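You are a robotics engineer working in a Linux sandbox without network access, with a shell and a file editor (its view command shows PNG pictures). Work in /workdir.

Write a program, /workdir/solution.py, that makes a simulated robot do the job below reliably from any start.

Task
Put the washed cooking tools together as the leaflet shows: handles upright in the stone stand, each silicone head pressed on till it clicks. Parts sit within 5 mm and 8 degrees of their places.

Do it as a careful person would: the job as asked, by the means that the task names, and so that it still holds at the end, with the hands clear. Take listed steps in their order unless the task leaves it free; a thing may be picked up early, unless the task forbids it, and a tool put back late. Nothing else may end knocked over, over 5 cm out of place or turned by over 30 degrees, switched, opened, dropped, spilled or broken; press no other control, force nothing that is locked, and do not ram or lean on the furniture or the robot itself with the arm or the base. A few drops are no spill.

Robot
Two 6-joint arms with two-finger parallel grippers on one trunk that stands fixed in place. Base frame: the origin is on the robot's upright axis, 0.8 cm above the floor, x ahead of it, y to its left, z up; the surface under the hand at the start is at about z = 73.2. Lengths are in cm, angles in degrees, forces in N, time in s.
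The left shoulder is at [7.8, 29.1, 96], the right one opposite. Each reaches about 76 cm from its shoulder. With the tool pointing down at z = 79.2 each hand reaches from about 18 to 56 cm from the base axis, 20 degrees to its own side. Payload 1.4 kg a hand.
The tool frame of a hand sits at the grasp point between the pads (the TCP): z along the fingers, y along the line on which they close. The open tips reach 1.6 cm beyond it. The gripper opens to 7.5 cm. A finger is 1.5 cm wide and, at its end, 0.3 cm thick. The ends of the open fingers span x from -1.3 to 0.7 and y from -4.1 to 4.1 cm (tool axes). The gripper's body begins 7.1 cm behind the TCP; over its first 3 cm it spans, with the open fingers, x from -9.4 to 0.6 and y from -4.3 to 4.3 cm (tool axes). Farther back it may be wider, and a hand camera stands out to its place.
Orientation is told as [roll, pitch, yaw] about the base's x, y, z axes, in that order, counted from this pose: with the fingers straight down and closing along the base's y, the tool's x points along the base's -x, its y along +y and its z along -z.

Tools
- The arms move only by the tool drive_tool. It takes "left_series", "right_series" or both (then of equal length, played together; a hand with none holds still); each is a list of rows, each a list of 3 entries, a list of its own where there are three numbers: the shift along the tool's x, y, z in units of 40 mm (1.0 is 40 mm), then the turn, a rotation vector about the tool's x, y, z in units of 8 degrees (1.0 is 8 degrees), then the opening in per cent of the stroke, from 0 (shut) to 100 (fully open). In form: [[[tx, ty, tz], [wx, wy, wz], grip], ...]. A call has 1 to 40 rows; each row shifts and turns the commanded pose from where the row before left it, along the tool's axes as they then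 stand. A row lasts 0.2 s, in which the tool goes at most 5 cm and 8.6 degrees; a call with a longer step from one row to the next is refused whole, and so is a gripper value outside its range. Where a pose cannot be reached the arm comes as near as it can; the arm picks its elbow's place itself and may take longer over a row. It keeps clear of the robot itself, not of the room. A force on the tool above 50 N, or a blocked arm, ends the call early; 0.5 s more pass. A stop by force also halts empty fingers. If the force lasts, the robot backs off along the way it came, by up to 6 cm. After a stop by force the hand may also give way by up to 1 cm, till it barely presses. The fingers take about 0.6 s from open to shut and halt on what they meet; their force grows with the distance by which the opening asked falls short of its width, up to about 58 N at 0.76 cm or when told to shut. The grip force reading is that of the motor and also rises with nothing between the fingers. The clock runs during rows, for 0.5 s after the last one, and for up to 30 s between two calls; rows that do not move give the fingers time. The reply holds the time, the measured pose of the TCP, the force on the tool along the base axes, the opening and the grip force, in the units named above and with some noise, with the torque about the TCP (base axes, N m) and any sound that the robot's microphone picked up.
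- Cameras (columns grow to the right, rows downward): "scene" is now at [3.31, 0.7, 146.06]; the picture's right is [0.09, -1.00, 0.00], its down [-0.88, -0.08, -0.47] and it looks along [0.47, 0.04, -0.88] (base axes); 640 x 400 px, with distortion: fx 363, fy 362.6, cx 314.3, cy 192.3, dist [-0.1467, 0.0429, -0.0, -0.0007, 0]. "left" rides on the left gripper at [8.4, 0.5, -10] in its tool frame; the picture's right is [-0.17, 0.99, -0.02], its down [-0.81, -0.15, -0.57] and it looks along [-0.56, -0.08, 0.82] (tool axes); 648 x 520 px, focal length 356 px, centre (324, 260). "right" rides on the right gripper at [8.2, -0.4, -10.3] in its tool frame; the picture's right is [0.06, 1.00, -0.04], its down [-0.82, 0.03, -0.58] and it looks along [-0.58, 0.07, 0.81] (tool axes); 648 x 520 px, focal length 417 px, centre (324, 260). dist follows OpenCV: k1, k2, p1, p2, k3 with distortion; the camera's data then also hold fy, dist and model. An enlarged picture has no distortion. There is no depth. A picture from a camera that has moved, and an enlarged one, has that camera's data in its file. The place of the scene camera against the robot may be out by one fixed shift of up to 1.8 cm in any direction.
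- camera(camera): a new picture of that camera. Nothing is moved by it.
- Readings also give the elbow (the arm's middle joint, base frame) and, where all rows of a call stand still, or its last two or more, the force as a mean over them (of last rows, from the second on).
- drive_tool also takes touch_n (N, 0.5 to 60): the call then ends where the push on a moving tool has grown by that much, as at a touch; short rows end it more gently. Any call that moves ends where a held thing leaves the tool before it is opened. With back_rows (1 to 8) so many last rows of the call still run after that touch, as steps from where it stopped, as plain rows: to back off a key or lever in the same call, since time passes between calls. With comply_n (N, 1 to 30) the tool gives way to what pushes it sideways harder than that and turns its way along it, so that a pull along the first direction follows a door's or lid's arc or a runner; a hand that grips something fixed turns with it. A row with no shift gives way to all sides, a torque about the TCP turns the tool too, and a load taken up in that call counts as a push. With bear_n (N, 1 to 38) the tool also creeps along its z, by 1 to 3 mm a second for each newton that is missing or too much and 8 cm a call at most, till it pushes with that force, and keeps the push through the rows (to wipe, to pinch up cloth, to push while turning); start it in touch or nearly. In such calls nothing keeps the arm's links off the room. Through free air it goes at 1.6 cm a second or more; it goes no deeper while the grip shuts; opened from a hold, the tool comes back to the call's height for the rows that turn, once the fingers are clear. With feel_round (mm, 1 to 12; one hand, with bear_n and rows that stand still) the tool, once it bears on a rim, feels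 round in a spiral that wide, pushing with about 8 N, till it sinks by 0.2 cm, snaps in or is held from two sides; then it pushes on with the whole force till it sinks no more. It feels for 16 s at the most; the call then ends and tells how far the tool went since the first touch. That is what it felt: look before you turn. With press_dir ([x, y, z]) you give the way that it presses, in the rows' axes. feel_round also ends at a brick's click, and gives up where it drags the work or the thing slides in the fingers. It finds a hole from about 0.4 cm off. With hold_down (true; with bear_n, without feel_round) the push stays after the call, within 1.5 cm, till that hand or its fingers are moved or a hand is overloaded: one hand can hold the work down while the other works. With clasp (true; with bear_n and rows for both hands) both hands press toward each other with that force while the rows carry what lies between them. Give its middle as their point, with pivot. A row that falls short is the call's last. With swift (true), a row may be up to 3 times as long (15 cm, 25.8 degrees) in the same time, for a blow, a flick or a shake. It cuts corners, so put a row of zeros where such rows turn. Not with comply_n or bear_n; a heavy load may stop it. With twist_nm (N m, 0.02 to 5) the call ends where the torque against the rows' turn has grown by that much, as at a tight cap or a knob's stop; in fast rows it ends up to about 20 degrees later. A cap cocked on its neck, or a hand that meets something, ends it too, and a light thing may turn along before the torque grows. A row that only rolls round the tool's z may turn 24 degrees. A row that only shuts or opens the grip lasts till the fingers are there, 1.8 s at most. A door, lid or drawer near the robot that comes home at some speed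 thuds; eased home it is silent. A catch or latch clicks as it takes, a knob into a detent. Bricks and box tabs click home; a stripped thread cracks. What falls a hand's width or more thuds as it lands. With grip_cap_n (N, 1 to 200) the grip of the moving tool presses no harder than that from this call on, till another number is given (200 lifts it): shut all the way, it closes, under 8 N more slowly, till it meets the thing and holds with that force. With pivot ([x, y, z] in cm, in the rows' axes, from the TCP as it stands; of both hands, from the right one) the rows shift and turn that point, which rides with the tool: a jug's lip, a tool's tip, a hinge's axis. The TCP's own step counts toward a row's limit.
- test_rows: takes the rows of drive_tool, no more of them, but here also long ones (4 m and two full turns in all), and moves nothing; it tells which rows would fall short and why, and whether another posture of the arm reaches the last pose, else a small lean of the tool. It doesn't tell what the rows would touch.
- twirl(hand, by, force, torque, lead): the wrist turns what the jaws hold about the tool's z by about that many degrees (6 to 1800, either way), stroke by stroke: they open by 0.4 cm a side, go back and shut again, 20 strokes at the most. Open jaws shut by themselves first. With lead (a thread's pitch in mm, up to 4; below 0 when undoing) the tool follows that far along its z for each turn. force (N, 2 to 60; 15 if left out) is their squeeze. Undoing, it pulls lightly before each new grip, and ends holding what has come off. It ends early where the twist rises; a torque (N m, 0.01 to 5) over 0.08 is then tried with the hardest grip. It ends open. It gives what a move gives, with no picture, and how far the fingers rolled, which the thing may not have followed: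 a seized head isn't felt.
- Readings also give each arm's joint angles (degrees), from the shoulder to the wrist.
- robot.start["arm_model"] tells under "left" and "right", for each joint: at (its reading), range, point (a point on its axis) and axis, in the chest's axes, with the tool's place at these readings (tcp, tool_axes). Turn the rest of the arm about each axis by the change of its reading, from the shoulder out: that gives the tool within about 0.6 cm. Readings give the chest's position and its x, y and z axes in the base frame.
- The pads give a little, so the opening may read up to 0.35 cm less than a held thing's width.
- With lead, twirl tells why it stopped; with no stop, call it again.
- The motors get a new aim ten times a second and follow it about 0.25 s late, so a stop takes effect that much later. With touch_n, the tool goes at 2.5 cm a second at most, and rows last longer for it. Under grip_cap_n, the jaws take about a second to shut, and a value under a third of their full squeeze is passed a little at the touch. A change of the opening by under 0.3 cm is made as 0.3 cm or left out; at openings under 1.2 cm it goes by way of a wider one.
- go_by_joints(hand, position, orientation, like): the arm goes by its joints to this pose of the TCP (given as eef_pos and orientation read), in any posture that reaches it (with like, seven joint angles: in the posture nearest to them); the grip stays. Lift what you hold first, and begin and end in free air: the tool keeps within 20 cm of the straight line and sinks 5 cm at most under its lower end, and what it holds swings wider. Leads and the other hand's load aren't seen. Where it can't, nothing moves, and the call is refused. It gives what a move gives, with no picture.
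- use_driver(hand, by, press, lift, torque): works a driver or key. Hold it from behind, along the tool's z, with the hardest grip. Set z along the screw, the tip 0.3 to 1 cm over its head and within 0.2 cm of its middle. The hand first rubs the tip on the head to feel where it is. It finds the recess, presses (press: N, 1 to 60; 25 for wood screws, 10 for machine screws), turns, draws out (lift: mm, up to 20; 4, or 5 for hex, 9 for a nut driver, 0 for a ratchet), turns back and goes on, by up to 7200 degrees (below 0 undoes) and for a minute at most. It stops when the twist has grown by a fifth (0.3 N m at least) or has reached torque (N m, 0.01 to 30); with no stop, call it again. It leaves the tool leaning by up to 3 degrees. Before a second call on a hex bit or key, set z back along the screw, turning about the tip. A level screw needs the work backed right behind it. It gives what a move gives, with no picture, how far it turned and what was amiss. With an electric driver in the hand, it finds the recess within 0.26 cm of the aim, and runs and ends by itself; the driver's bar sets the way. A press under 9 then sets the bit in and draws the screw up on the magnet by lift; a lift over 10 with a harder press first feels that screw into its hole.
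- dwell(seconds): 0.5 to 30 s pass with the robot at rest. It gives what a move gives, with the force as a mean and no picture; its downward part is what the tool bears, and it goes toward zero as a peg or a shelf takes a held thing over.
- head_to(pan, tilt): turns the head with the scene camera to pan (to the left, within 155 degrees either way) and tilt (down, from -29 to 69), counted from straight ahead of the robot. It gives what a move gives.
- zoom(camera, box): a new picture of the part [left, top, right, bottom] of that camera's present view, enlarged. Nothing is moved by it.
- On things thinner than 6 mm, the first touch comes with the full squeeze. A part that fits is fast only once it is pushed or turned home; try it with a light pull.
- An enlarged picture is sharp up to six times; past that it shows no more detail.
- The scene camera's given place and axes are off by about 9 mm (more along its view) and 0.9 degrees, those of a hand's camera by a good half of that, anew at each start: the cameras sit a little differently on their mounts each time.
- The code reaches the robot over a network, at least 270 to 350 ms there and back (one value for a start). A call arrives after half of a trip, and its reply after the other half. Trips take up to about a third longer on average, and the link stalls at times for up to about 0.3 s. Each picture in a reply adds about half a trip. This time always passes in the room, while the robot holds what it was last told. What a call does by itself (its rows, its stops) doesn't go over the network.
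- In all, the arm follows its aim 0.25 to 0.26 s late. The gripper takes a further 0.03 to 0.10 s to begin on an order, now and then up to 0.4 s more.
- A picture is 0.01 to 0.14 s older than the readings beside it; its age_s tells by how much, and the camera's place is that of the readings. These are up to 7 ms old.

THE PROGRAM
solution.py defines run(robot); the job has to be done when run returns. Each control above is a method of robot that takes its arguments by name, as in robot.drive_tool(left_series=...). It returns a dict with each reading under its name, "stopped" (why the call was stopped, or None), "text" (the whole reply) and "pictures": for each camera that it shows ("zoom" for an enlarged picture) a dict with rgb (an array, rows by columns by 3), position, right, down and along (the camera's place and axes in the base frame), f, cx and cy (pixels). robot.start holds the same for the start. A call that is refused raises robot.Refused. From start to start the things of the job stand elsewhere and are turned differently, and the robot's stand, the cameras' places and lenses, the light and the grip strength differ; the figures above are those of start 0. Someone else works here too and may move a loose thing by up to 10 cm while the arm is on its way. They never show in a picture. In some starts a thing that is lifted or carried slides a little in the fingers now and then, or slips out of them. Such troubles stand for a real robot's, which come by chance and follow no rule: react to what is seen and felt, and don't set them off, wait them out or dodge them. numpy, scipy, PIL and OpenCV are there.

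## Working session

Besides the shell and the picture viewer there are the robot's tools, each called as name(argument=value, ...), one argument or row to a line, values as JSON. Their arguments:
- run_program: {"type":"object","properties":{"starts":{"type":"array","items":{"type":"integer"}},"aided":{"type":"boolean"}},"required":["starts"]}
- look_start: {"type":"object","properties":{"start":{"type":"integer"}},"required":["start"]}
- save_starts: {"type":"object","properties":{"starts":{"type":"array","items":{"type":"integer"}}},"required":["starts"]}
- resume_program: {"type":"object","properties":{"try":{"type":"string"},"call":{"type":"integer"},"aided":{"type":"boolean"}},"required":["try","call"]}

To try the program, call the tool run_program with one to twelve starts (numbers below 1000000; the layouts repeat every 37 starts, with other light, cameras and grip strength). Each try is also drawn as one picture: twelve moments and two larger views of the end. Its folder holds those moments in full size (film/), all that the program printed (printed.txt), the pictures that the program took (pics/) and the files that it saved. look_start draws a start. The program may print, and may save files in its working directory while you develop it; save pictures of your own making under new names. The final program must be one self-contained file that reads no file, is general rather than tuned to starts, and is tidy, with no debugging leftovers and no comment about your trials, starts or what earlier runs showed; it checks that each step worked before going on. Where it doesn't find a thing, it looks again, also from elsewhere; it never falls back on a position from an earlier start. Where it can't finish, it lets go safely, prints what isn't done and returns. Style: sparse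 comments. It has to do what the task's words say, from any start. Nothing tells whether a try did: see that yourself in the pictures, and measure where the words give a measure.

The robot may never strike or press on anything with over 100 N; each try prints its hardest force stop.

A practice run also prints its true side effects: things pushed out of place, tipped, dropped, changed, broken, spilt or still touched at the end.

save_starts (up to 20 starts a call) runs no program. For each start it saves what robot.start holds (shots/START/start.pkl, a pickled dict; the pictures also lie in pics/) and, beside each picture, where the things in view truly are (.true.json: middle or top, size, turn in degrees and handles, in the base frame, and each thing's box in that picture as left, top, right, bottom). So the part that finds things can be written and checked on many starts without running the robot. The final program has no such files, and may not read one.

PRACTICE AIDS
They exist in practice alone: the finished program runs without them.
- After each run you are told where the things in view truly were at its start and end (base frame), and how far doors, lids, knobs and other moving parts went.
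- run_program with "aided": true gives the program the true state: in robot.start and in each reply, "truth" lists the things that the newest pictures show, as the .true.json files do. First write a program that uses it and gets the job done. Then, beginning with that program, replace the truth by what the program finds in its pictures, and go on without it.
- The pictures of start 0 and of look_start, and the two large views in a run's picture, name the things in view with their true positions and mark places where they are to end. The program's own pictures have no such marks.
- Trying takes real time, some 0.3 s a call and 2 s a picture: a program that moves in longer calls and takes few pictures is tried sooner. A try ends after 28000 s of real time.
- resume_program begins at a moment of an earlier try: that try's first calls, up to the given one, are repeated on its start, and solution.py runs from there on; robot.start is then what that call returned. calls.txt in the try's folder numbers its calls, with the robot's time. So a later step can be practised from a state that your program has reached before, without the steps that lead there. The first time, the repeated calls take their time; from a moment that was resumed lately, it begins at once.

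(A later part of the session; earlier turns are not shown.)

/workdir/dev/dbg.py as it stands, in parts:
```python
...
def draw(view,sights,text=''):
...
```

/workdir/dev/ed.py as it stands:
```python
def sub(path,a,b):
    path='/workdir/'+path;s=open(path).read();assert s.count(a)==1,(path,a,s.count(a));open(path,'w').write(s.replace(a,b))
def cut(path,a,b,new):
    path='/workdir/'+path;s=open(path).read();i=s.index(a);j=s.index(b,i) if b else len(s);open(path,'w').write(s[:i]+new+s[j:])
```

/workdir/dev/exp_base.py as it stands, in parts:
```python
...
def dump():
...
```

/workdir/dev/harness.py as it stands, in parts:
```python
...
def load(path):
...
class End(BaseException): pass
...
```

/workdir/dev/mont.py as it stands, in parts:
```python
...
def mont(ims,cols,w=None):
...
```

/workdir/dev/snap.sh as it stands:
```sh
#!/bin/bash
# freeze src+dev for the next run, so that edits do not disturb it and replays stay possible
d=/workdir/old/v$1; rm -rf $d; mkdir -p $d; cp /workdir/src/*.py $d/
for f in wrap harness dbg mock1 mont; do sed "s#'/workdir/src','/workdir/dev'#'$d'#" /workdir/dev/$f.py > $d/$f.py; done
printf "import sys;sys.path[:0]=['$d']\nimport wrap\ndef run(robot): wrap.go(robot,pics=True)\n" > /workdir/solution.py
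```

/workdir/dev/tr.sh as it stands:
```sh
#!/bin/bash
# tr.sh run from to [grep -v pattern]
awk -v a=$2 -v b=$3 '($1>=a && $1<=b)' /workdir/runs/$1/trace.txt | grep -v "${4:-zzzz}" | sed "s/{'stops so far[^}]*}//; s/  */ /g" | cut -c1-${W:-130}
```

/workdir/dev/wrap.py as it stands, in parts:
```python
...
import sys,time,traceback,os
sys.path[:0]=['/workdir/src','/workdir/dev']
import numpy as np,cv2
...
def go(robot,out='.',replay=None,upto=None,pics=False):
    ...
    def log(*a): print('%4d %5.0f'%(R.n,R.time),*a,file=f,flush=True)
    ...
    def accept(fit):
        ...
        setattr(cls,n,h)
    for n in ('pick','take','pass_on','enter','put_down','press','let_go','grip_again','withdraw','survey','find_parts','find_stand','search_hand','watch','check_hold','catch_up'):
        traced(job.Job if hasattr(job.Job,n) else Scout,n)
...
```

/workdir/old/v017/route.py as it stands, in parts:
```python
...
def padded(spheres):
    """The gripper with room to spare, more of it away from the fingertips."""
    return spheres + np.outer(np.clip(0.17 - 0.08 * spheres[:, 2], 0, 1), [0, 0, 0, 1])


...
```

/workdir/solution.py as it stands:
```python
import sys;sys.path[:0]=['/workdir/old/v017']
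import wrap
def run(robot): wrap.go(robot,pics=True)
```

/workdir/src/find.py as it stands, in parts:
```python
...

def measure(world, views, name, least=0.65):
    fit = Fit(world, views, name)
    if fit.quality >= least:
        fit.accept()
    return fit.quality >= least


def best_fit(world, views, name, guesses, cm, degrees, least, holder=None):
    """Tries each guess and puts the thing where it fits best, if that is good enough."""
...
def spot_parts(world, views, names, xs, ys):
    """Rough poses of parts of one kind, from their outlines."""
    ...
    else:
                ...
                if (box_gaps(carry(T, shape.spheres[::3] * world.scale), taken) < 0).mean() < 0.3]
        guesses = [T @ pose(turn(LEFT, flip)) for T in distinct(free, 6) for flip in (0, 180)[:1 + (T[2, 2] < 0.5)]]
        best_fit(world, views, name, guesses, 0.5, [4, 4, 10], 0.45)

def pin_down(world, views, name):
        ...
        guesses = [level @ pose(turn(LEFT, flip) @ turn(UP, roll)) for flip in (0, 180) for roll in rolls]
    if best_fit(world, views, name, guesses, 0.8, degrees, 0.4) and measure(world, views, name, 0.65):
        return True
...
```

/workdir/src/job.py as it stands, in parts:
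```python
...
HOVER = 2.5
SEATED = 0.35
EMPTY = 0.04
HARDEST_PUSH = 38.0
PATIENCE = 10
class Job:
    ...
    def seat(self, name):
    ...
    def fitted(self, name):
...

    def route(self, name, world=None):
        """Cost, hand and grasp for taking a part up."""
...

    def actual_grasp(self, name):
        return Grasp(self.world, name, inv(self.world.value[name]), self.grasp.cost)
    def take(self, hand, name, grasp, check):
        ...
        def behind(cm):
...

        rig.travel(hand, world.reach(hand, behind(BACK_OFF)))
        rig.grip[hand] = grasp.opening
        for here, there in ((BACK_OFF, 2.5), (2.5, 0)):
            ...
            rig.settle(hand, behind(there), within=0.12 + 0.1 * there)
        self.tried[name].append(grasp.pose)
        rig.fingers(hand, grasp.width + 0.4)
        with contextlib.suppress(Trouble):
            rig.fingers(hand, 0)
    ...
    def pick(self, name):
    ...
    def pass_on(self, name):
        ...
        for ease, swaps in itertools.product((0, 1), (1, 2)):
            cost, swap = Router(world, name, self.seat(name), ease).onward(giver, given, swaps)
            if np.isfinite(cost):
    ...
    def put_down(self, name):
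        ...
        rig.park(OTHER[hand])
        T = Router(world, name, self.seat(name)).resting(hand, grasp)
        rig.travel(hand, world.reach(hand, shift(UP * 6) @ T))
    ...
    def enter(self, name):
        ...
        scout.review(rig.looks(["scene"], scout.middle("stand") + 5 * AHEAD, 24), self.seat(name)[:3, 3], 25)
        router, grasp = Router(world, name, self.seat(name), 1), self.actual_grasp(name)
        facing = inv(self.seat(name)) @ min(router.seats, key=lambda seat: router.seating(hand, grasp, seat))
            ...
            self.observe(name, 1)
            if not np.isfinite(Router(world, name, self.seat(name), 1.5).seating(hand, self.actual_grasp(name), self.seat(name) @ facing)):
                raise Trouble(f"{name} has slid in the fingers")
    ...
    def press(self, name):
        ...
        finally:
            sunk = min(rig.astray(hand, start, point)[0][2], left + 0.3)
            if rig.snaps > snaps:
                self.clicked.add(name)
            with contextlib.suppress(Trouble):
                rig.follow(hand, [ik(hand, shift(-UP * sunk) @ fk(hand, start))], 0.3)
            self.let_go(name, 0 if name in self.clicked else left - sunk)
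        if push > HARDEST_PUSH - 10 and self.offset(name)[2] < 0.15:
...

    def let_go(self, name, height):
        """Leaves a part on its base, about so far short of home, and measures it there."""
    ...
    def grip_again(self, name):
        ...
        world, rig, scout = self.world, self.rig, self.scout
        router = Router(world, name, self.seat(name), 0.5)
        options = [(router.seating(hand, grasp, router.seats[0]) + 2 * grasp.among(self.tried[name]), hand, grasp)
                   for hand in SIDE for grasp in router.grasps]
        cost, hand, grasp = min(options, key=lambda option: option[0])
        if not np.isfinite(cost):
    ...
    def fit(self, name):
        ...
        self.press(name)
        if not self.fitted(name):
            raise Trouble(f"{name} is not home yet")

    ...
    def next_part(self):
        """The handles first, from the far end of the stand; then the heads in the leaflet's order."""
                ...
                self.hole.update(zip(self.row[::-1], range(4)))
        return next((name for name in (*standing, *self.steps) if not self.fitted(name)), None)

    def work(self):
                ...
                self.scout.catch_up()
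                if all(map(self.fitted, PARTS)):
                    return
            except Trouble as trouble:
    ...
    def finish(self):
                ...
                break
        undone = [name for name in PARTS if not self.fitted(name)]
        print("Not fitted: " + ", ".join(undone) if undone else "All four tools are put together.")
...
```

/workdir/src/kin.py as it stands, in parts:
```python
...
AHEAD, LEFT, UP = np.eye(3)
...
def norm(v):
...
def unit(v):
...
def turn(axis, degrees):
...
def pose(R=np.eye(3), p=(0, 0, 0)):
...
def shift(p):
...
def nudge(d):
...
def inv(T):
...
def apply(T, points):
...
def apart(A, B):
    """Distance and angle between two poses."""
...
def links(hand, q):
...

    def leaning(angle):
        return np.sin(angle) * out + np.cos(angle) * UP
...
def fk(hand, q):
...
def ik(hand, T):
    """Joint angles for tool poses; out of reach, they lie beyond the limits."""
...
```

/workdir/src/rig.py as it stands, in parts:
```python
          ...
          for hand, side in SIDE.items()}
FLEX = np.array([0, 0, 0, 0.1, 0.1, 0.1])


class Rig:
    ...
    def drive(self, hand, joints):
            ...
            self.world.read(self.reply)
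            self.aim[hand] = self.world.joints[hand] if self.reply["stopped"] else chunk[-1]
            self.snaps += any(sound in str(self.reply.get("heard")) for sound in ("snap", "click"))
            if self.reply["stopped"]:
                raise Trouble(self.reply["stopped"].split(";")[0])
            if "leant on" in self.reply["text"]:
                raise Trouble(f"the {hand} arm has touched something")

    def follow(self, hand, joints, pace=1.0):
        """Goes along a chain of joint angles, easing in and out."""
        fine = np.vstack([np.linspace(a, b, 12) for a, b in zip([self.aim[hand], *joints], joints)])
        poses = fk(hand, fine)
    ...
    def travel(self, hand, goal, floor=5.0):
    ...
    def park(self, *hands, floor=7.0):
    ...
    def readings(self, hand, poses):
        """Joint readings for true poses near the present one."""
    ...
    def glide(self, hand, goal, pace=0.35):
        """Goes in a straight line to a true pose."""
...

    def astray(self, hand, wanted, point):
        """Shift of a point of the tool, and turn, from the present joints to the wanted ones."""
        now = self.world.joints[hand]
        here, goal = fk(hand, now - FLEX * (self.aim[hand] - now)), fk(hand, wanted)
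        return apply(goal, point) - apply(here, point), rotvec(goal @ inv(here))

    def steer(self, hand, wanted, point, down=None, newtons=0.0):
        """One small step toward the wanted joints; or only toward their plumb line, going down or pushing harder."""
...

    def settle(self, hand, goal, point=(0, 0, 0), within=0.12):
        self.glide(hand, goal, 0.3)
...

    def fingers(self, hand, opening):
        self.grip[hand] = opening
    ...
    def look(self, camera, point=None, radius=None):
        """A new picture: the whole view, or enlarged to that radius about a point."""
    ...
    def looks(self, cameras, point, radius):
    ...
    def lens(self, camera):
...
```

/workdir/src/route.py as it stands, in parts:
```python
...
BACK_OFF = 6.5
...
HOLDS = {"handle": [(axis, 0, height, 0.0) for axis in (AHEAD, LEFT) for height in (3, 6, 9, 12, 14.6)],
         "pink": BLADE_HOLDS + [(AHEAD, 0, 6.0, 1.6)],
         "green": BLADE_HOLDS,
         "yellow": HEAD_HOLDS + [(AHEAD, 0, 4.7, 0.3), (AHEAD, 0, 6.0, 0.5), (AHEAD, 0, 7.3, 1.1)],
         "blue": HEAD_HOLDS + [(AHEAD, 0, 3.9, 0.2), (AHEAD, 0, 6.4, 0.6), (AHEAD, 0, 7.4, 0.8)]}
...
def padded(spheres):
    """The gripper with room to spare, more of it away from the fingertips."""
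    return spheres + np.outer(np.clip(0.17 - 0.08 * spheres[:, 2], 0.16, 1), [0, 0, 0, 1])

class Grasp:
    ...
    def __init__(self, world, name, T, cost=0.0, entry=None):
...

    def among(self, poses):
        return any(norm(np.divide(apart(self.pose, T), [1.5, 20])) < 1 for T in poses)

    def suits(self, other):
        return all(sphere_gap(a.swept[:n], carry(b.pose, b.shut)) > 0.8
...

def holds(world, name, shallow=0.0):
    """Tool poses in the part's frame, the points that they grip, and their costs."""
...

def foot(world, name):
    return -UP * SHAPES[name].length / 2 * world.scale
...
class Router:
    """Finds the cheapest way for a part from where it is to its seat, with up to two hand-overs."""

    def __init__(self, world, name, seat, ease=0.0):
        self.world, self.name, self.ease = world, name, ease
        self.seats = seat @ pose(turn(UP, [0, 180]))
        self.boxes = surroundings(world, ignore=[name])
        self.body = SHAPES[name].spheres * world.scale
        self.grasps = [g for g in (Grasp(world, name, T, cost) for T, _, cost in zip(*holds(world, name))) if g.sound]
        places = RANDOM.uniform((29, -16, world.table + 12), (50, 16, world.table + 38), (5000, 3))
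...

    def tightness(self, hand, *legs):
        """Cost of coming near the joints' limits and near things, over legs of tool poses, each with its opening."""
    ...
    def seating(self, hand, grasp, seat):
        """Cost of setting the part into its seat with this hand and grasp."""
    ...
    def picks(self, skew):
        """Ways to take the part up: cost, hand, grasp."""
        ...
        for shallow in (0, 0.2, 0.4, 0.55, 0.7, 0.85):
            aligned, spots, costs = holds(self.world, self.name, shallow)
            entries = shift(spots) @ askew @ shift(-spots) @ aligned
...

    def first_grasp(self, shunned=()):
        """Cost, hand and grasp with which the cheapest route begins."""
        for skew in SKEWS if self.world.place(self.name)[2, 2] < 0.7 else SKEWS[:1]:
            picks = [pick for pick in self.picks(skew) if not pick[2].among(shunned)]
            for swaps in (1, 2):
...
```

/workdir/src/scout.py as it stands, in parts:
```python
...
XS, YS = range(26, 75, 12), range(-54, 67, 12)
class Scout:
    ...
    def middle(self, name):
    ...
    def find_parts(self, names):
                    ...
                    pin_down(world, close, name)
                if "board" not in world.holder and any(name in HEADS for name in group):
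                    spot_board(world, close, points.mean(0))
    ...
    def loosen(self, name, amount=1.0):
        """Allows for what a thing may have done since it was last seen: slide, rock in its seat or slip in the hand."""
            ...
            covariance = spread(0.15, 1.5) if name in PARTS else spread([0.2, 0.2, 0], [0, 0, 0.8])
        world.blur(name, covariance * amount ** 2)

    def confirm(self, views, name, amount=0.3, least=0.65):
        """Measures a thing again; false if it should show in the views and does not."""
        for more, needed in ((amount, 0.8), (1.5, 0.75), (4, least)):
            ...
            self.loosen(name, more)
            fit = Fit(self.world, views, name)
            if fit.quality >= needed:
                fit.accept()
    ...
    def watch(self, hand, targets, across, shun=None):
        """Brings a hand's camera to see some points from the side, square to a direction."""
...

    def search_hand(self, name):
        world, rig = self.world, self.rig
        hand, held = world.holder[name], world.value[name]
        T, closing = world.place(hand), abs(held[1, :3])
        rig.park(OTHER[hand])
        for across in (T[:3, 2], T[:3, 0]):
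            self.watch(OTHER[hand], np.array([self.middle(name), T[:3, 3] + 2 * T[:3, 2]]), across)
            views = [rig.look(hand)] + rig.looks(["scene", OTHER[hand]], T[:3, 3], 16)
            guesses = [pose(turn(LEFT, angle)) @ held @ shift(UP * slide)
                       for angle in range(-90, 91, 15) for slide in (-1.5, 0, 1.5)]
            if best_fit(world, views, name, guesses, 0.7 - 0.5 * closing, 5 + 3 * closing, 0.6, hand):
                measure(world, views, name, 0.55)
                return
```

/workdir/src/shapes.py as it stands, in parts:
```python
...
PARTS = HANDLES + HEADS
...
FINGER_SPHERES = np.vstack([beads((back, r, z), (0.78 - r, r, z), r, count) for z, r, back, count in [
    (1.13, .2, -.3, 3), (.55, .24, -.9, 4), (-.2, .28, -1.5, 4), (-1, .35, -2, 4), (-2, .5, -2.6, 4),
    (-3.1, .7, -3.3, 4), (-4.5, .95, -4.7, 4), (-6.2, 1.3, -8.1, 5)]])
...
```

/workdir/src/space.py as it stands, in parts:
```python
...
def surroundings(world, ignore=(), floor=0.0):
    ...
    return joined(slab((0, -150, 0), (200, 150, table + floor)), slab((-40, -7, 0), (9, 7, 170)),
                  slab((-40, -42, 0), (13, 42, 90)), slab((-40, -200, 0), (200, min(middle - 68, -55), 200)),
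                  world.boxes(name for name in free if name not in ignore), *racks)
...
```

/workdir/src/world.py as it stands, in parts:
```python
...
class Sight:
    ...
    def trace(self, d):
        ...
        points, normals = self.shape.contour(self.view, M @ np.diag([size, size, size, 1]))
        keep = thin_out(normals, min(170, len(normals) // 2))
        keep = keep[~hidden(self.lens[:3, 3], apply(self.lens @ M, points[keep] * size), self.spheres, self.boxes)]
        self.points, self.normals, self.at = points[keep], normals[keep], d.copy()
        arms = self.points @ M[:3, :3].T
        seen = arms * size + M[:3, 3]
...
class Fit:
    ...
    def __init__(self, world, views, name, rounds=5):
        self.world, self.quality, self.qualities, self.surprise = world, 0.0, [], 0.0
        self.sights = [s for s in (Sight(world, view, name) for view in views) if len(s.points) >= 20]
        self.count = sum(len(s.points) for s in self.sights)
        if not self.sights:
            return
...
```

```bash
cd /workdir && grep -c "fit board" runs/017_start*/trace.txt; cat > dev/a8.py <<'EOF'
import sys,pickle,os
sys.path[:0]=['/workdir/old/v'+sys.argv[1][:3]];import job,scout
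sys.path[:0]=['/workdir/src','/workdir/dev']
import wrap
from harness import End
def grab(world,views,near):
    pickle.dump((world,views,near),open('/workdir/view/board_%s.pkl'%sys.argv[1],'wb'));raise End('x')
scout.spot_board=grab
wrap.go(None,'/workdir/view/rp',f'/workdir/runs/{sys.argv[1]}/log.pkl',200,False)
EOF
export OMP_NUM_THREADS=1; python dev/a8.py 017_start1; cat > dev/a9.py <<'EOF'
import sys,pickle;sys.path[:0]=['/workdir/src','/workdir/dev']
from job import *
from dbg import draw,mont
np.set_printoptions(precision=2,suppress=True,linewidth=200)
world,views,near=pickle.load(open('/workdir/view/board_%s.pkl'%sys.argv[1],'rb'))
places = grid(near[0] + [-6, 6], near[1] + [-6, 6], world.table + BOARD_HEIGHT * world.scale)
found = scan(world, views[:3], "board", turn(UP, np.arange(0, 90, 3)), places, 7)
print(near,len(found));best=None
for g in distinct(found,8):
    t=copy.deepcopy(world);t.put('board',g,[.7,.7,.1],[.1,.1,3]);f=Fit(t,views,'board');print(g[:3,3],np.degrees(np.arctan2(g[1,0],g[0,0])),np.array(f.qualities),f.surprise)
    if best is None or f.quality>best.quality: best=f
cv2.imwrite('/workdir/view/m.jpg',mont([draw(v,best.sights,v.camera) for v in views],3,560))
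EOF
python dev/a9.py 017_start1; grep -A12 '"pegged' shots/1/pics/000_scene.true.json | tr -d ' \n' | cut -c1-200
```

```text
runs/017_start0/trace.txt:14
runs/017_start1/trace.txt:34
runs/017_start2/trace.txt:12
runs/017_start3/trace.txt:23
runs/017_start4/trace.txt:13
runs/017_start5/trace.txt:30
runs/017_start6/trace.txt:14
runs/017_start7/trace.txt:23
calls 41 pics 22 robot 95.2 real 16 cpu 17
[46.32 39.45 75.34] 466
[48.31 37.94 74.17] 78.0 [0.9  0.8  0.98 0.75 0.74] 30.638291393841204
[46.99 36.89 74.17] 75.0 [0.9  0.8  0.98 0.55 0.75] 27.298814153971097
[49.5  36.47 74.17] 78.0 [0.9  0.8  0.98 0.48 0.74] 18.188155382836168
[42.72 38.01 74.17] 75.0 [0.91 0.64 0.89 0.86 0.92] 113.34542949953547
[43.38 39.37 74.17] 78.0 [0.88 0.65 0.38 0.83 0.67] 39.71523796419772
[47.97 39.43 74.17] 84.0 [0.9  0.8  0.98 0.47 0.75] 37.53669802207711
[46.56 38.85 74.17] 0.0 [0.25 0.24 0.28 0.13 0.13] 18.698758211179378
[46.07 39.28 74.17] 81.0 [0.34 0.37 0.24 0.21 0.11] 19.95541400476816
{"time_s":0.0,"things":[{"name":"stoneutensilstand","centre":[48.0,-1.0,76.5],"size":[27.8,7.4,3.9],"yaw":-52.0,"tilt":0,"foot_top_z":[74.5,78.4],"box":[270,154,383,237]},{"name":"beechhandle","centre
```

View /workdir/view/m.jpg

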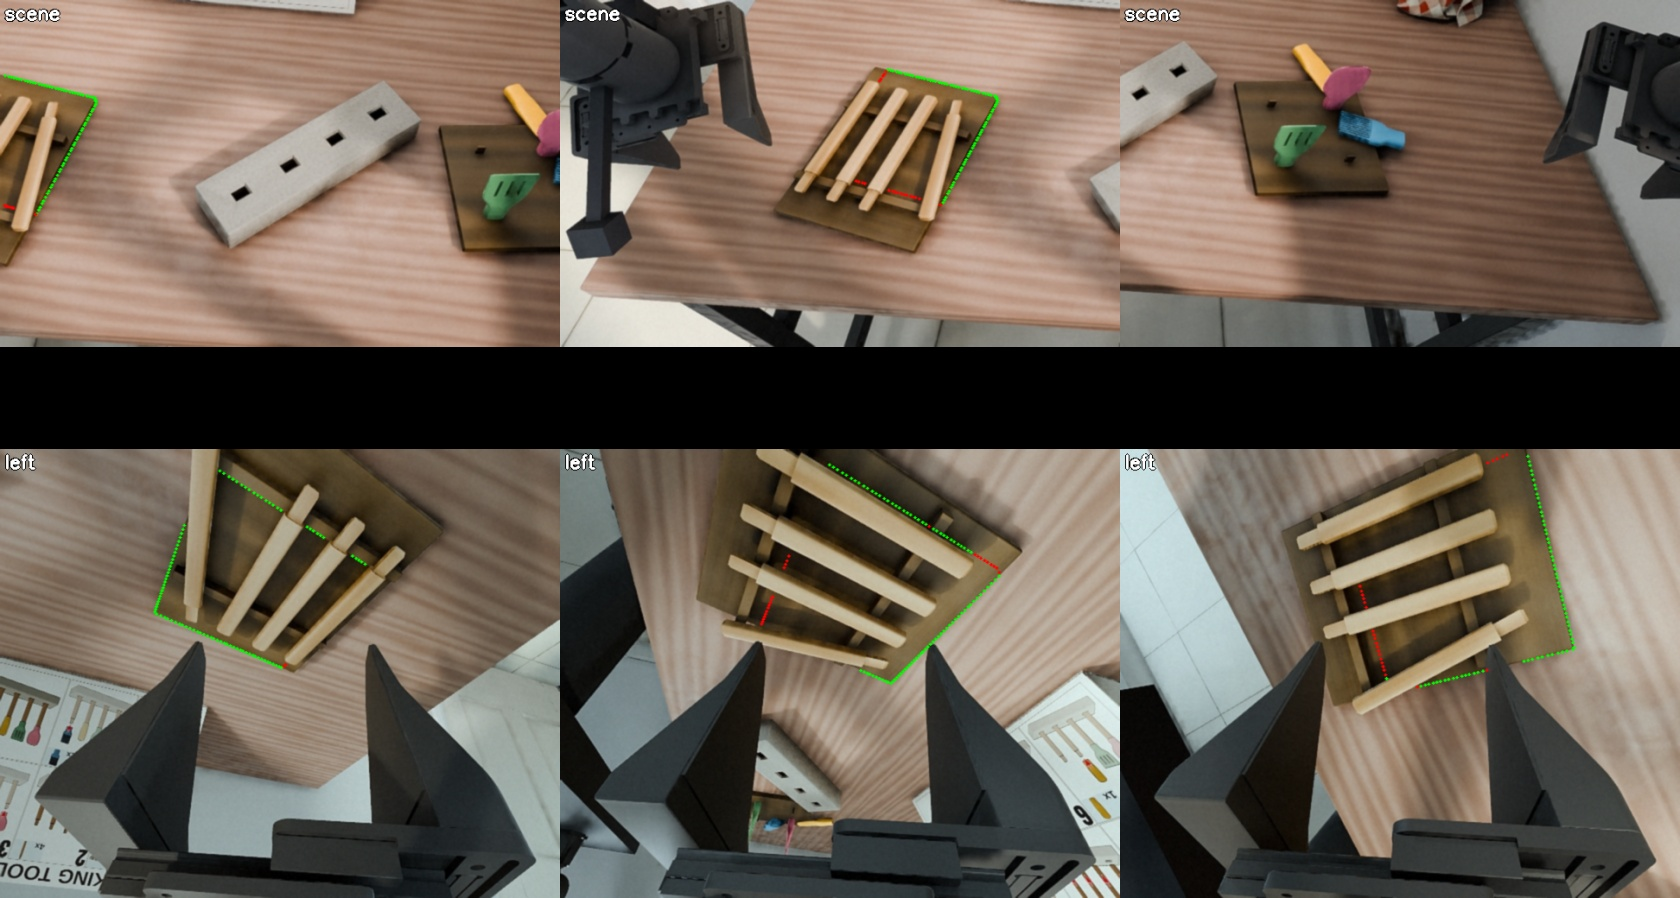

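```bash
cd /workdir && W=140 dev/tr.sh 017_start1 30 62 " \. "; W=140 dev/tr.sh 017_start1 193 212 " \. " | grep "yellow\|FIND"; cat > dev/a10.py <<'EOF'
import sys,pickle;sys.path[:0]=['/workdir/src','/workdir/dev']
from job import *
np.set_printoptions(precision=2,suppress=True,linewidth=200)
world,views,near=pickle.load(open('/workdir/view/board_%s.pkl'%sys.argv[1],'rb'))
for n in world.holder: print(n,world.place(n)[:3,3],world.place(n)[:3,2],Fit(world,views[:3],n).qualities)
print(world.cast)
EOF
OMP_NUM_THREADS=1 python dev/a10.py 017_start1 | sed 's/np.float64//g' | cut -c1-150
```

```text
 30 67 FIND_PARTS ('handle 1', 'handle 2', 'handle 3', 'handle 4', 'pink', 'green', 'yellow', 'blue')
 41 95 fit handle 1 s44:1.00 s114:0.97 l154:0.99 l162:0.94 l157:1.00 S13
 41 95 fit handle 2 s121:0.97 s107:0.98 l146:0.99 l133:0.94 l148:1.00 S5
 41 95 fit handle 3 s96:0.98 l119:0.99 l151:0.98 l141:0.98 S4
 41 95 fit handle 4 s111:0.97 l146:0.98 l161:0.96 l161:0.98 S2
 41 95 fit yellow s21:0.63 l26:0.97 l50:0.63 l34:0.80 S48
 41 95 fit board s82:0.90 s101:0.80 l96:0.98 l114:0.74 l97:0.74 S26
 48 120 fit pink s32:0.99 s81:0.97 r107:0.97 r150:0.96 r156:1.00 S5
 48 120 fit green s102:0.99 s91:1.00 r129:0.99 r166:1.00 r135:0.99 S6
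 48 120 fit blue s74:0.95 r99:0.97 r107:0.98 r113:1.00 S3
 48 120 PICK handle 2
 50 130 fit handle 1 s115:0.95 S0
 50 130 fit handle 2 s118:0.98 S0
 50 130 fit handle 3 s103:0.96 S0
 50 130 fit handle 4 s116:0.96 S0
 50 130 fit yellow S0
 50 130 fit board s101:0.79 S0
 50 130 fit board s101:0.79 S0
 51 133 TAKE left handle 2 w3.2/105d
 54 136 fit handle 2 l162:0.99 s140:0.97 S1
 54 136 fit board l73:0.97 s69:0.88 S29
 58 140 fit handle 2 l170:0.99 s94:0.99 S2
 58 140 fit board l68:0.90 s69:0.91 S25
 62 148 GRIP width 1.78 read 1.65 force 55
 193 338 fit yellow l44:0.70 s31:0.58 S17
 193 338 fit yellow l44:0.72 s32:0.62 S10
 193 338 fit yellow l48:0.73 s35:0.41 S15
 193 338 TROUBLE not where it was: yellow
 197 338 FIND_PARTS ['yellow']
 209 364 fit yellow s45:0.98 s40:0.99 r70:0.99 r77:1.00 r103:0.98 S7
stand [48.18 -1.66 76.98] [0. 0. 1.] [(0.9855055850442588), (1.0), (0.9774575274970716)]
leaflet [81.8  13.85 86.31] [ 0.02 -0.    1.  ] [(1.0), (1.0)]
handle 1 [45.38 36.58 75.6 ] [-0.98  0.2   0.01] [(1.0), (0.9932495055109922)]
handle 2 [44.91 30.85 75.58] [ 1.    0.04 -0.01] [(0.976064197002558), (0.9819769417481027)]
handle 3 [47.18 45.21 75.58] [-0.98  0.2   0.02] [(0.9860351323864969)]
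handle 4 [46.28 40.89 75.61] [-0.98  0.2   0.02] [(0.965988924365799)]
pink [ 52.27 -30.66  78.88] [ 0.01 -0.01  1.  ] [(0.9890349659561131), (0.991672851970436)]
green [ 42.89 -22.86  79.2 ] [0.   0.01 1.  ] [(0.9761229106818075), (0.9995245304028114)]
yellow [46.29 43.33 74.88] [-0.97  0.24 -0.05] []
blue [ 48.35 -33.71  75.17] [0.26 0.96 0.03] [(0.8730055336412578), (0.9826158656147719)]
{'scene': array([0.01, 0.  ]), 'left': array([-0.07, -0.02]), 'right': array([ 0.01, -0.01])}
```

```bash
cd /workdir && python - <<'EOF'
import sys;sys.path.insert(0,'dev')
from ed import *
sub('src/world.py',"""        keep = thin_out(normals, min(170, len(normals) // 2))
        keep = keep[~hidden(self.lens[:3, 3], apply(self.lens @ M, points[keep] * size), self.spheres, self.boxes)]
        self.points, self.normals, self.at = points[keep], normals[keep], d.copy()
""","""        few = thin_out(normals, min(170, len(normals) // 2))
        keep = few[~hidden(self.lens[:3, 3], apply(self.lens @ M, points[few] * size), self.spheres, self.boxes)]
        self.points, self.normals, self.at, self.whole = points[keep], normals[keep], d.copy(), len(few)
""")
sub('src/world.py',"""        self.sights = [s for s in (Sight(world, view, name) for view in views) if len(s.points) >= 20]
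        self.count = sum(len(s.points) for s in self.sights)
""","""        sights = [Sight(world, view, name) for view in views]
        self.sights = [s for s in sights if len(s.points) >= 20]
        self.count = sum(len(s.points) for s in self.sights)
        self.share = self.count / (1 + sum(s.whole for s in sights))
""")
EOF
cat > dev/a10.py <<'EOF'
import sys,pickle;sys.path[:0]=['/workdir/src','/workdir/dev']
from job import *
import find
np.set_printoptions(precision=2,suppress=True,linewidth=200)
world,views,near=pickle.load(open('/workdir/view/board_%s.pkl'%sys.argv[1],'rb'))
for n in world.holder: print(n,'%.2f %.2f'%(Fit(world,views[:3],n).share,Fit(world,views,n).share))
F0=Fit.__init__
def init(f,w,v,n):
    F0(f,w,v,n);print(w.place(n)[:3,3],'q%.2f n%d sh%.2f S%.0f'%(f.quality,f.count,f.share,f.surprise))
Fit.__init__=init
world.forget('yellow');world.forget('blue');spot_parts(world,views[:3],['yellow'],XS,YS)
EOF
OMP_NUM_THREADS=1 python dev/a10.py 017_start1
```

```text
stand 1.00 0.79
leaflet 0.99 0.65
handle 1 0.99 1.00
handle 2 1.00 0.98
handle 3 0.88 0.91
handle 4 0.99 0.96
pink 0.91 0.87
green 0.99 0.77
yellow 0.00 0.29
blue 0.99 0.99
[45.78 39.31 74.65] q0.71 n33 sh0.46 S16
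[45.78 39.31 74.65] q0.85 n44 sh0.60 S14
[45.41 44.03 74.65] q0.87 n45 sh0.62 S1
[45.41 44.03 74.65] q0.83 n33 sh0.46 S7
[45.23 39.59 74.65] q0.80 n48 sh0.69 S12
[45.23 39.59 74.65] q0.68 n32 sh0.46 S10
[45.25 39.58 74.65] q0.00 n0 sh0.00 S0
[45.25 39.58 74.65] q0.00 n0 sh0.00 S0
[ 57.88 -29.39  74.65] q0.96 n82 sh0.63 S2
[ 57.88 -29.39  74.65] q0.98 n90 sh0.66 S7
[46.2  44.08 74.65] q0.00 n0 sh0.00 S0
[46.2  44.08 74.65] q0.00 n0 sh0.00 S0
```

```bash
cd /workdir && python - <<'EOF'
import sys;sys.path.insert(0,'dev')
from ed import *
# finding
sub('src/find.py',"distinct(free, 6)","distinct(free, 14)")
sub('src/find.py','''def measure(world, views, name, least=0.65):
    fit = Fit(world, views, name)
    if fit.quality >= least:
        fit.accept()
    return fit.quality >= least
''','''def fair_fit(world, views, name):
    """The fit to all views, or to all but one in which the thing does not stand out."""
    fit = Fit(world, views, name)
    if len(fit.sights) < 3 or min(fit.qualities) > 0.5:
        return fit
    fewer = Fit(world, [view for view in views if view is not fit.sights[np.argmin(fit.qualities)].view], name)
    fewer.quality -= 0.1
    return fewer if min(fewer.qualities) > 0.75 else fit


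def measure(world, views, name, least=0.65, share=0.0):
    fit = fair_fit(world, views, name)
    good = fit.quality >= least and fit.share >= share
    if good:
        fit.accept()
    return good
''')
sub('src/find.py',"and measure(world, views, name, 0.65):","and measure(world, views, name, 0.65, 0.45):")
sub('src/scout.py',"            fit = Fit(self.world, views, name)\n","            fit = fair_fit(self.world, views, name)\n")
sub('src/scout.py',"""any(name in HEADS for name in group):""","""sum(name in HEADS and name in world.holder for name in group) > 1:""")
cut('src/scout.py',"    def search_hand",None,'''    def search_hand(self, name):
        world, rig = self.world, self.rig
        hand, held = world.holder[name], world.value[name]
        T, closing = world.place(hand), abs(held[1, :3])
        guesses = [pose(turn(LEFT, angle)) @ held @ shift(UP * slide) for angle in range(-90, 91, 15) for slide in (-1.5, 0, 1.5)]
        rig.park(OTHER[hand])
        for across in (T[:3, 2], T[:3, 0]):
            self.watch(OTHER[hand], np.array([self.middle(name), T[:3, 3] + 2 * T[:3, 2]]), across)
            views = [rig.look(OTHER[hand]), rig.look(hand)] + rig.looks(["scene"], T[:3, 3], 16)
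            if self.confirm(views, name, 1, 0.75):
                return
            if best_fit(world, views, name, guesses, 0.7 - 0.5 * closing, 3 + 5 * closing, 0.55, hand):
                world.put(name, world.value[name], 0.1, 1, hand)
                if self.confirm(views, name):
                    return
                world.put(name, held, 0.1, 2, hand)
''')
sub('src/space.py',"slab((-40, -42, 0), (13, 42, 90))","slab((-40, -42, 0), (15.5, 42, 89))")
# rig
cut('src/rig.py','''            self.aim[hand] = self.world.joints[hand] if self.reply["stopped"]''','''    def follow''','''            self.snaps += any(sound in str(self.reply.get("heard")) for sound in ("snap", "click"))
            halt = self.reply["stopped"] or "out of reach" in self.reply["text"] and f"the {hand} arm falls short"
            self.aim[hand] = self.world.joints[hand] if halt else chunk[-1]
            if halt:
                raise Trouble(halt.split(";")[0])
            if "leant on" in self.reply["text"]:
                raise Trouble(f"the {hand} arm has touched something")

''')
EOF
cat > dev/a11.py <<'EOF'
"""wrist lag in free air after short moves"""
import re,glob,numpy as np
v=[]
for f in sorted(glob.glob('/workdir/runs/017_*/trace.txt')):
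    mode=''
    for l in open(f):
        p=l.split()
        if len(p)>2 and p[2].isupper() and p[2] not in('HOLD','MISS'): mode=p[2]
        m=re.search(r'lag \[(.*?)\]',l)
        if m and mode in('TAKE',) and 'reach' not in l:
            lag=np.array(m[1].split(),float);v.append((abs(lag[3:]).max(),f[-16:-10],p[0],p[4]))
a=np.array([x[0] for x in v]);print(len(a),np.percentile(a,[50,90,95,98]))
print([x for x in v if 1.5<x[0]<10])
EOF
python dev/a11.py | sed 's/np.float64//g'
```

```text
777 [ 0.51    1.478   3.574  17.5572]
[((2.67), 'start0', '501', '1'), ((4.41), 'start0', '502', '1'), ((5.67), 'start0', '503', '2'), ((7.23), 'start0', '504', '2'), ((8.72), 'start0', '505', '2'), ((2.24), 'start0', '525', '1'), ((3.1), 'start0', '526', '2'), ((3.57), 'start0', '527', '2'), ((4.53), 'start0', '528', '1'), ((3.62), 'start0', '529', '2'), ((3.59), 'start0', '530', '2'), ((1.51), 'start0', '546', '2'), ((1.58), 'start0', '547', '2'), ((1.71), 'start1', '478', '1'), ((1.55), 'start1', '486', '19'), ((1.6), 'start1', '491', '6'), ((2.29), 'start1', '583', '1'), ((2.78), 'start1', '584', '1'), ((3.61), 'start1', '585', '1'), ((4.08), 'start1', '586', '2'), ((4.49), 'start1', '587', '2'), ((1.89), 'start2', '253', '6'), ((1.68), 'start2', '598', '1'), ((2.09), 'start2', '599', '1'), ((2.9), 'start2', '600', '1'), ((2.85), 'start2', '601', '2'), ((3.24), 'start2', '602', '2'), ((1.55), 'start3', '585', '1'), ((3.16), 'start3', '586', '1'), ((3.92), 'start3', '587', '1'), ((5.11), 'start3', '588', '1'), ((1.93), 'start3', '605', '5'), ((3.3), 'start3', '606', '2'), ((4.66), 'start3', '607', '2'), ((6.1), 'start3', '608', '2'), ((7.3), 'start3', '609', '2'), ((8.68), 'start3', '610', '2'), ((8.7), 'start3', '611', '2'), ((9.21), 'start3', '612', '2'), ((1.59), 'start4', '68',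 '21'), ((1.54), 'start4', '573', '19'), ((1.98), 'start4', '594', '17'), ((2.52), 'start4', '615', '17'), ((1.65), 'start4', '636', '16'), ((1.89), 'start5', '353', '2'), ((1.92), 'start5', '354', '1'), ((1.9), 'start5', '356', '2'), ((2.62), 'start5', '573', '1'), ((3.72), 'start5', '574', '1'), ((4.46), 'start5', '575', '1'), ((5.23), 'start5', '576', '1'), ((4.57), 'start5', '577', '2'), ((4.55), 'start5', '578', '2'), ((1.69), 'start6', '204', '1'), ((1.87), 'start6', '205', '1'), ((2.06), 'start6', '206', '2'), ((2.12), 'start6', '207', '2'), ((1.8), 'start7', '576', '11'), ((2.04), 'start7', '619', '2'), ((2.24), 'start7', '620', '2')]
```

```bash
cd /workdir && python - <<'EOF'
import sys;sys.path.insert(0,'dev')
from ed import *
sub('src/route.py',"np.clip(0.17 - 0.08 * spheres[:, 2], 0.16, 1)","np.clip(0.17 - 0.08 * spheres[:, 2], 0, 1)")
sub('src/shapes.py',"    (1.13, .2, -.3, 3), (.55, .24, -.9, 4),","    (1.36, .2, -.2, 3), (1, .2, -.4, 3), (.55, .24, -.9, 4),")
sub('src/route.py','''    def among(self, poses):
        return any(norm(np.divide(apart(self.pose, T), [1.5, 20])) < 1 for T in poses)

''','')
cut('src/route.py','def holds(world','def foot(','')
sub('src/route.py','''    def __init__(self, world, name, seat, ease=0.0):
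        self.world, self.name, self.ease = world, name, ease
''','''    def __init__(self, world, name, seat, ease=0.0, tried=()):
        self.world, self.name, self.ease, self.tried = world, name, ease, tried
''')
sub('src/route.py',"zip(*holds(world, name))","zip(*self.holds())")
sub('src/route.py',"holds(self.world, self.name, shallow)","self.holds(shallow)")
sub('src/route.py','''    def tightness(''','''    def holds(self, shallow=0.0):
        """Tool poses in the part's frame, the points that they grip, and their costs, which rise with each try."""
        choices = itertools.product(HOLDS[SHAPES[self.name].colour], range(-180, 180, 15), ([1], [-1]))
        axes, asides, heights, costs, leans, flips = map(np.array, zip(*((*hold, *rest) for hold, *rest in choices)))
        ways = turn(axes, leans) @ -UP
        spots = (np.outer(asides, AHEAD) + np.outer(heights, UP)) * self.world.scale + foot(self.world, self.name)
        R = np.stack([np.cross(flips * axes, ways), flips * axes, ways], -1)
        poses = pose(R, spots - R @ [-0.3 + 0.55 * shallow, 0, 0.3 + shallow])
        return poses, spots, costs + 2 * sum(norm(np.column_stack(apart(poses, T)) / [1.5, 20]) < 1 for T in self.tried)

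    def tightness(''')
sub('src/route.py',"def first_grasp(self, shunned=()):","def first_grasp(self):")
sub('src/route.py',"picks = [pick for pick in self.picks(skew) if not pick[2].among(shunned)]","picks = self.picks(skew)")
# rig
cut('src/rig.py','    def settle(','    def fingers(','''    def strain(self, hand):
        """Degrees by which the soft wrist is held back from its aim."""
        return abs(self.aim[hand] - self.world.joints[hand])[3:].max()

    def relax(self, hand):
        """Takes the aim back to where the arm stands, so that it pushes no more."""
        for _ in range(4):
            if self.strain(hand) > 0.8:
                self.follow(hand, [self.unbent(hand)], 0.3)

    def settle(self, hand, goal, point=(0, 0, 0), within=0.12):
        """Goes to a true pose and corrects what is left, or eases off if the hand meets something there."""
        self.glide(hand, goal, 0.3)
        wanted = self.readings(hand, goal)
        for _ in range(5):
            if self.strain(hand) < TOUCHING and norm(self.astray(hand, wanted, point)[0]) > within:
                self.steer(hand, wanted, point)
        if self.strain(hand) >= TOUCHING:
            self.relax(hand)

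''')
sub('src/rig.py','''    def astray(self, hand, wanted, point):
        """Shift of a point of the tool, and turn, from the present joints to the wanted ones."""
        now = self.world.joints[hand]
        here, goal = fk(hand, now - FLEX * (self.aim[hand] - now)), fk(hand, wanted)
''','''    def unbent(self, hand):
        """The joint angles, less what the wrist yields beyond its motors' readings."""
        return self.world.joints[hand] - FLEX * (self.aim[hand] - self.world.joints[hand])

    def astray(self, hand, wanted, point):
        """Shift of a point of the tool, and turn, from the present joints to the wanted ones."""
        here, goal = fk(hand, self.unbent(hand)), fk(hand, wanted)
''')
sub('src/rig.py',"FLEX = np.array([0, 0, 0, 0.1, 0.1, 0.1])\n","FLEX = np.array([0, 0, 0, 0.1, 0.1, 0.1])\nTOUCHING = 2.0\n")
# scout
sub('src/scout.py','''        world.blur(name, covariance * amount ** 2)
''','''        world.blur(name, covariance * amount ** 2)
        if world.holder[name] in HANDLES:
            self.loosen(world.holder[name], amount)
''')
# job
cut('src/job.py','    def route(self','    def actual_grasp','''    def leaning(self, name):
        """Whether a handle has come to rest against the side of its hole; that matters once all else is done."""
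        return name in HANDLES and all(map(self.fitted, PARTS)) and norm(self.world.value[name][:2, 2]) > PLUMB

    def router(self, name, ease, world=None):
        return Router(world or self.world, name, self.seat(name), ease, self.tried[name][:-1])

    def route(self, name, world=None):
        """Cost, hand and grasp for taking a part up."""
        for ease in (0, 1):
            route = self.router(name, ease, world).first_grasp()
            if route:
                return route[0] + 3 * ease, *route[1:]
        return 50.0, None, None

''')
sub('src/job.py',"SEATED = 0.35\n","SEATED = 0.35\nPLUMB = np.radians(1.7)\n")
sub('src/job.py',"        self.tried[name].append(grasp.pose)\n","")
sub('src/job.py',"        rig.travel(hand, world.reach(hand, behind(BACK_OFF)))\n","        self.tried[name].append(grasp.pose)\n        rig.travel(hand, world.reach(hand, behind(BACK_OFF)))\n")
sub('src/job.py',"Router(world, name, self.seat(name), ease).onward","self.router(name, ease).onward")
sub('src/job.py',"Router(world, name, self.seat(name)).resting","self.router(name, 0).resting")
sub('src/job.py',"Router(world, name, self.seat(name), 1),","self.router(name, 1),")
sub('src/job.py',"Router(world, name, self.seat(name), 1.5)","self.router(name, 1.5)")
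sub('src/job.py',"Router(world, name, self.seat(name), 0.5)","self.router(name, 0.5)")
sub('src/job.py','''        options = [(router.seating(hand, grasp, router.seats[0]) + 2 * grasp.among(self.tried[name]), hand, grasp)
                   for hand in SIDE for grasp in router.grasps]
''','''        options = [(router.seating(hand, grasp, router.seats[0]), hand, grasp) for hand in SIDE for grasp in router.grasps]
''')
sub('src/job.py','''            sunk = min(rig.astray(hand, start, point)[0][2], left + 0.3)
            if rig.snaps > snaps:
                self.clicked.add(name)
            with contextlib.suppress(Trouble):
                rig.follow(hand, [ik(hand, shift(-UP * sunk) @ fk(hand, start))], 0.3)
''','''            sunk = rig.astray(hand, start, point)[0][2]
            with contextlib.suppress(Trouble):
                rig.relax(hand)
                self.stand_up(name)
            if rig.snaps > snaps:
                self.clicked.add(name)
''')
sub('src/job.py','''    def let_go(''','''    def stand_up(self, name):
        """Swings the held tool about its butt until it is plumb."""
        world, hand = self.world, self.world.holder[name]
        butt = apply(world.place("stand"), (SHAPES["stand"].holes[self.hole[name]] - UP * HOLE_DEPTH) * world.scale)
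        gripped = apply(world.place(name), UP * inv(world.value[name])[2, 3])
        swing = np.cross(unit(gripped - butt), UP)
        if norm(swing) > PLUMB / 2:
            self.rig.settle(hand, nudge(np.r_[butt, swing]) @ shift(-butt) @ world.place(hand), within=0.2)

    def let_go(''')
sub('src/job.py','''        if not self.fitted(name):
            raise Trouble(f"{name} is not home yet")''','''        if not self.fitted(name) or self.leaning(name):
            raise Trouble(f"{name} is not home yet")''')
sub('src/job.py',"if not self.fitted(name)), None)","if not self.fitted(name) or self.leaning(name)), None)")
sub('src/job.py',"""                if all(map(self.fitted, PARTS)):
                    return""","""                if not self.next_part():
                    return""")
sub('src/job.py',"undone = [name for name in PARTS if not self.fitted(name)]","undone = [name for name in PARTS if not self.fitted(name) or self.leaning(name)]")
EOF
grep -n "not self.fitted(name) or self.leaning" src/job.py; sed -i 's/not self.fitted(name) or self.leaning(name)/self.undone(name)/' src/job.py; python - <<'EOF'
import sys;sys.path.insert(0,'/workdir/dev')
from ed import *
cut('src/job.py','    def leaning(','    def router(','''    def undone(self, name):
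        """Whether a part is not fitted or, once all are, has come to lean in its hole."""
        leaning = name in HANDLES and all(map(self.fitted, PARTS)) and norm(self.world.value[name][:2, 2]) > PLUMB
        return leaning or not self.fitted(name)

''')
sub('src/job.py',"next((name for name in (*standing, *self.steps) if self.undone(name)), None)","next(filter(self.undone, (*standing, *self.steps)), None)")
sub('dev/wrap.py',"'let_go',","'let_go','stand_up',")
EOF
cd /workdir; export OMP_NUM_THREADS=1; (python dev/mock2.py 0 1 2 3 4 5 6 7 8 9 > view/a.txt 2>&1 &  python dev/mock2.py 10 11 12 13 14 15 16 17 18 19 > view/b.txt 2>&1; wait); cat view/a.txt view/b.txt | awk '/stand/{printf "\n%s:",$1} !/stand/{printf " %s",$1; if (/FAIL|!|Err/) printf " %s",$0}' | tr '\n' ';'
```

```text
283:        if not self.fitted(name) or self.leaning(name):
308:        return next((name for name in (*standing, *self.steps) if not self.fitted(name) or self.leaning(name)), None)
341:        undone = [name for name in PARTS if not self.fitted(name) or self.leaning(name)]
;0: 18.1 14.4;1: 19.4 18.1;2: 12.1 13.6;3: 17.8 19.6;4: 27.1 22.7;5: 15.6 17.1;6: 23.5 16.2;7: 18.0 17.6;8: 22.5 21.6;9: 19.2 18.7;10: 21.9 23.3;11: 17.0 17.1;12: 20.8 18.8;13: 27.3 14.3;14: 18.8 18.8;15: 21.2 17.3;16: 11.6 13.3;17: 14.4 16.6;18: 15.8 15.3;19: 16.9 17.1
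```

```bash
cd /workdir && dev/snap.sh 018
```

```text
(no output)
```

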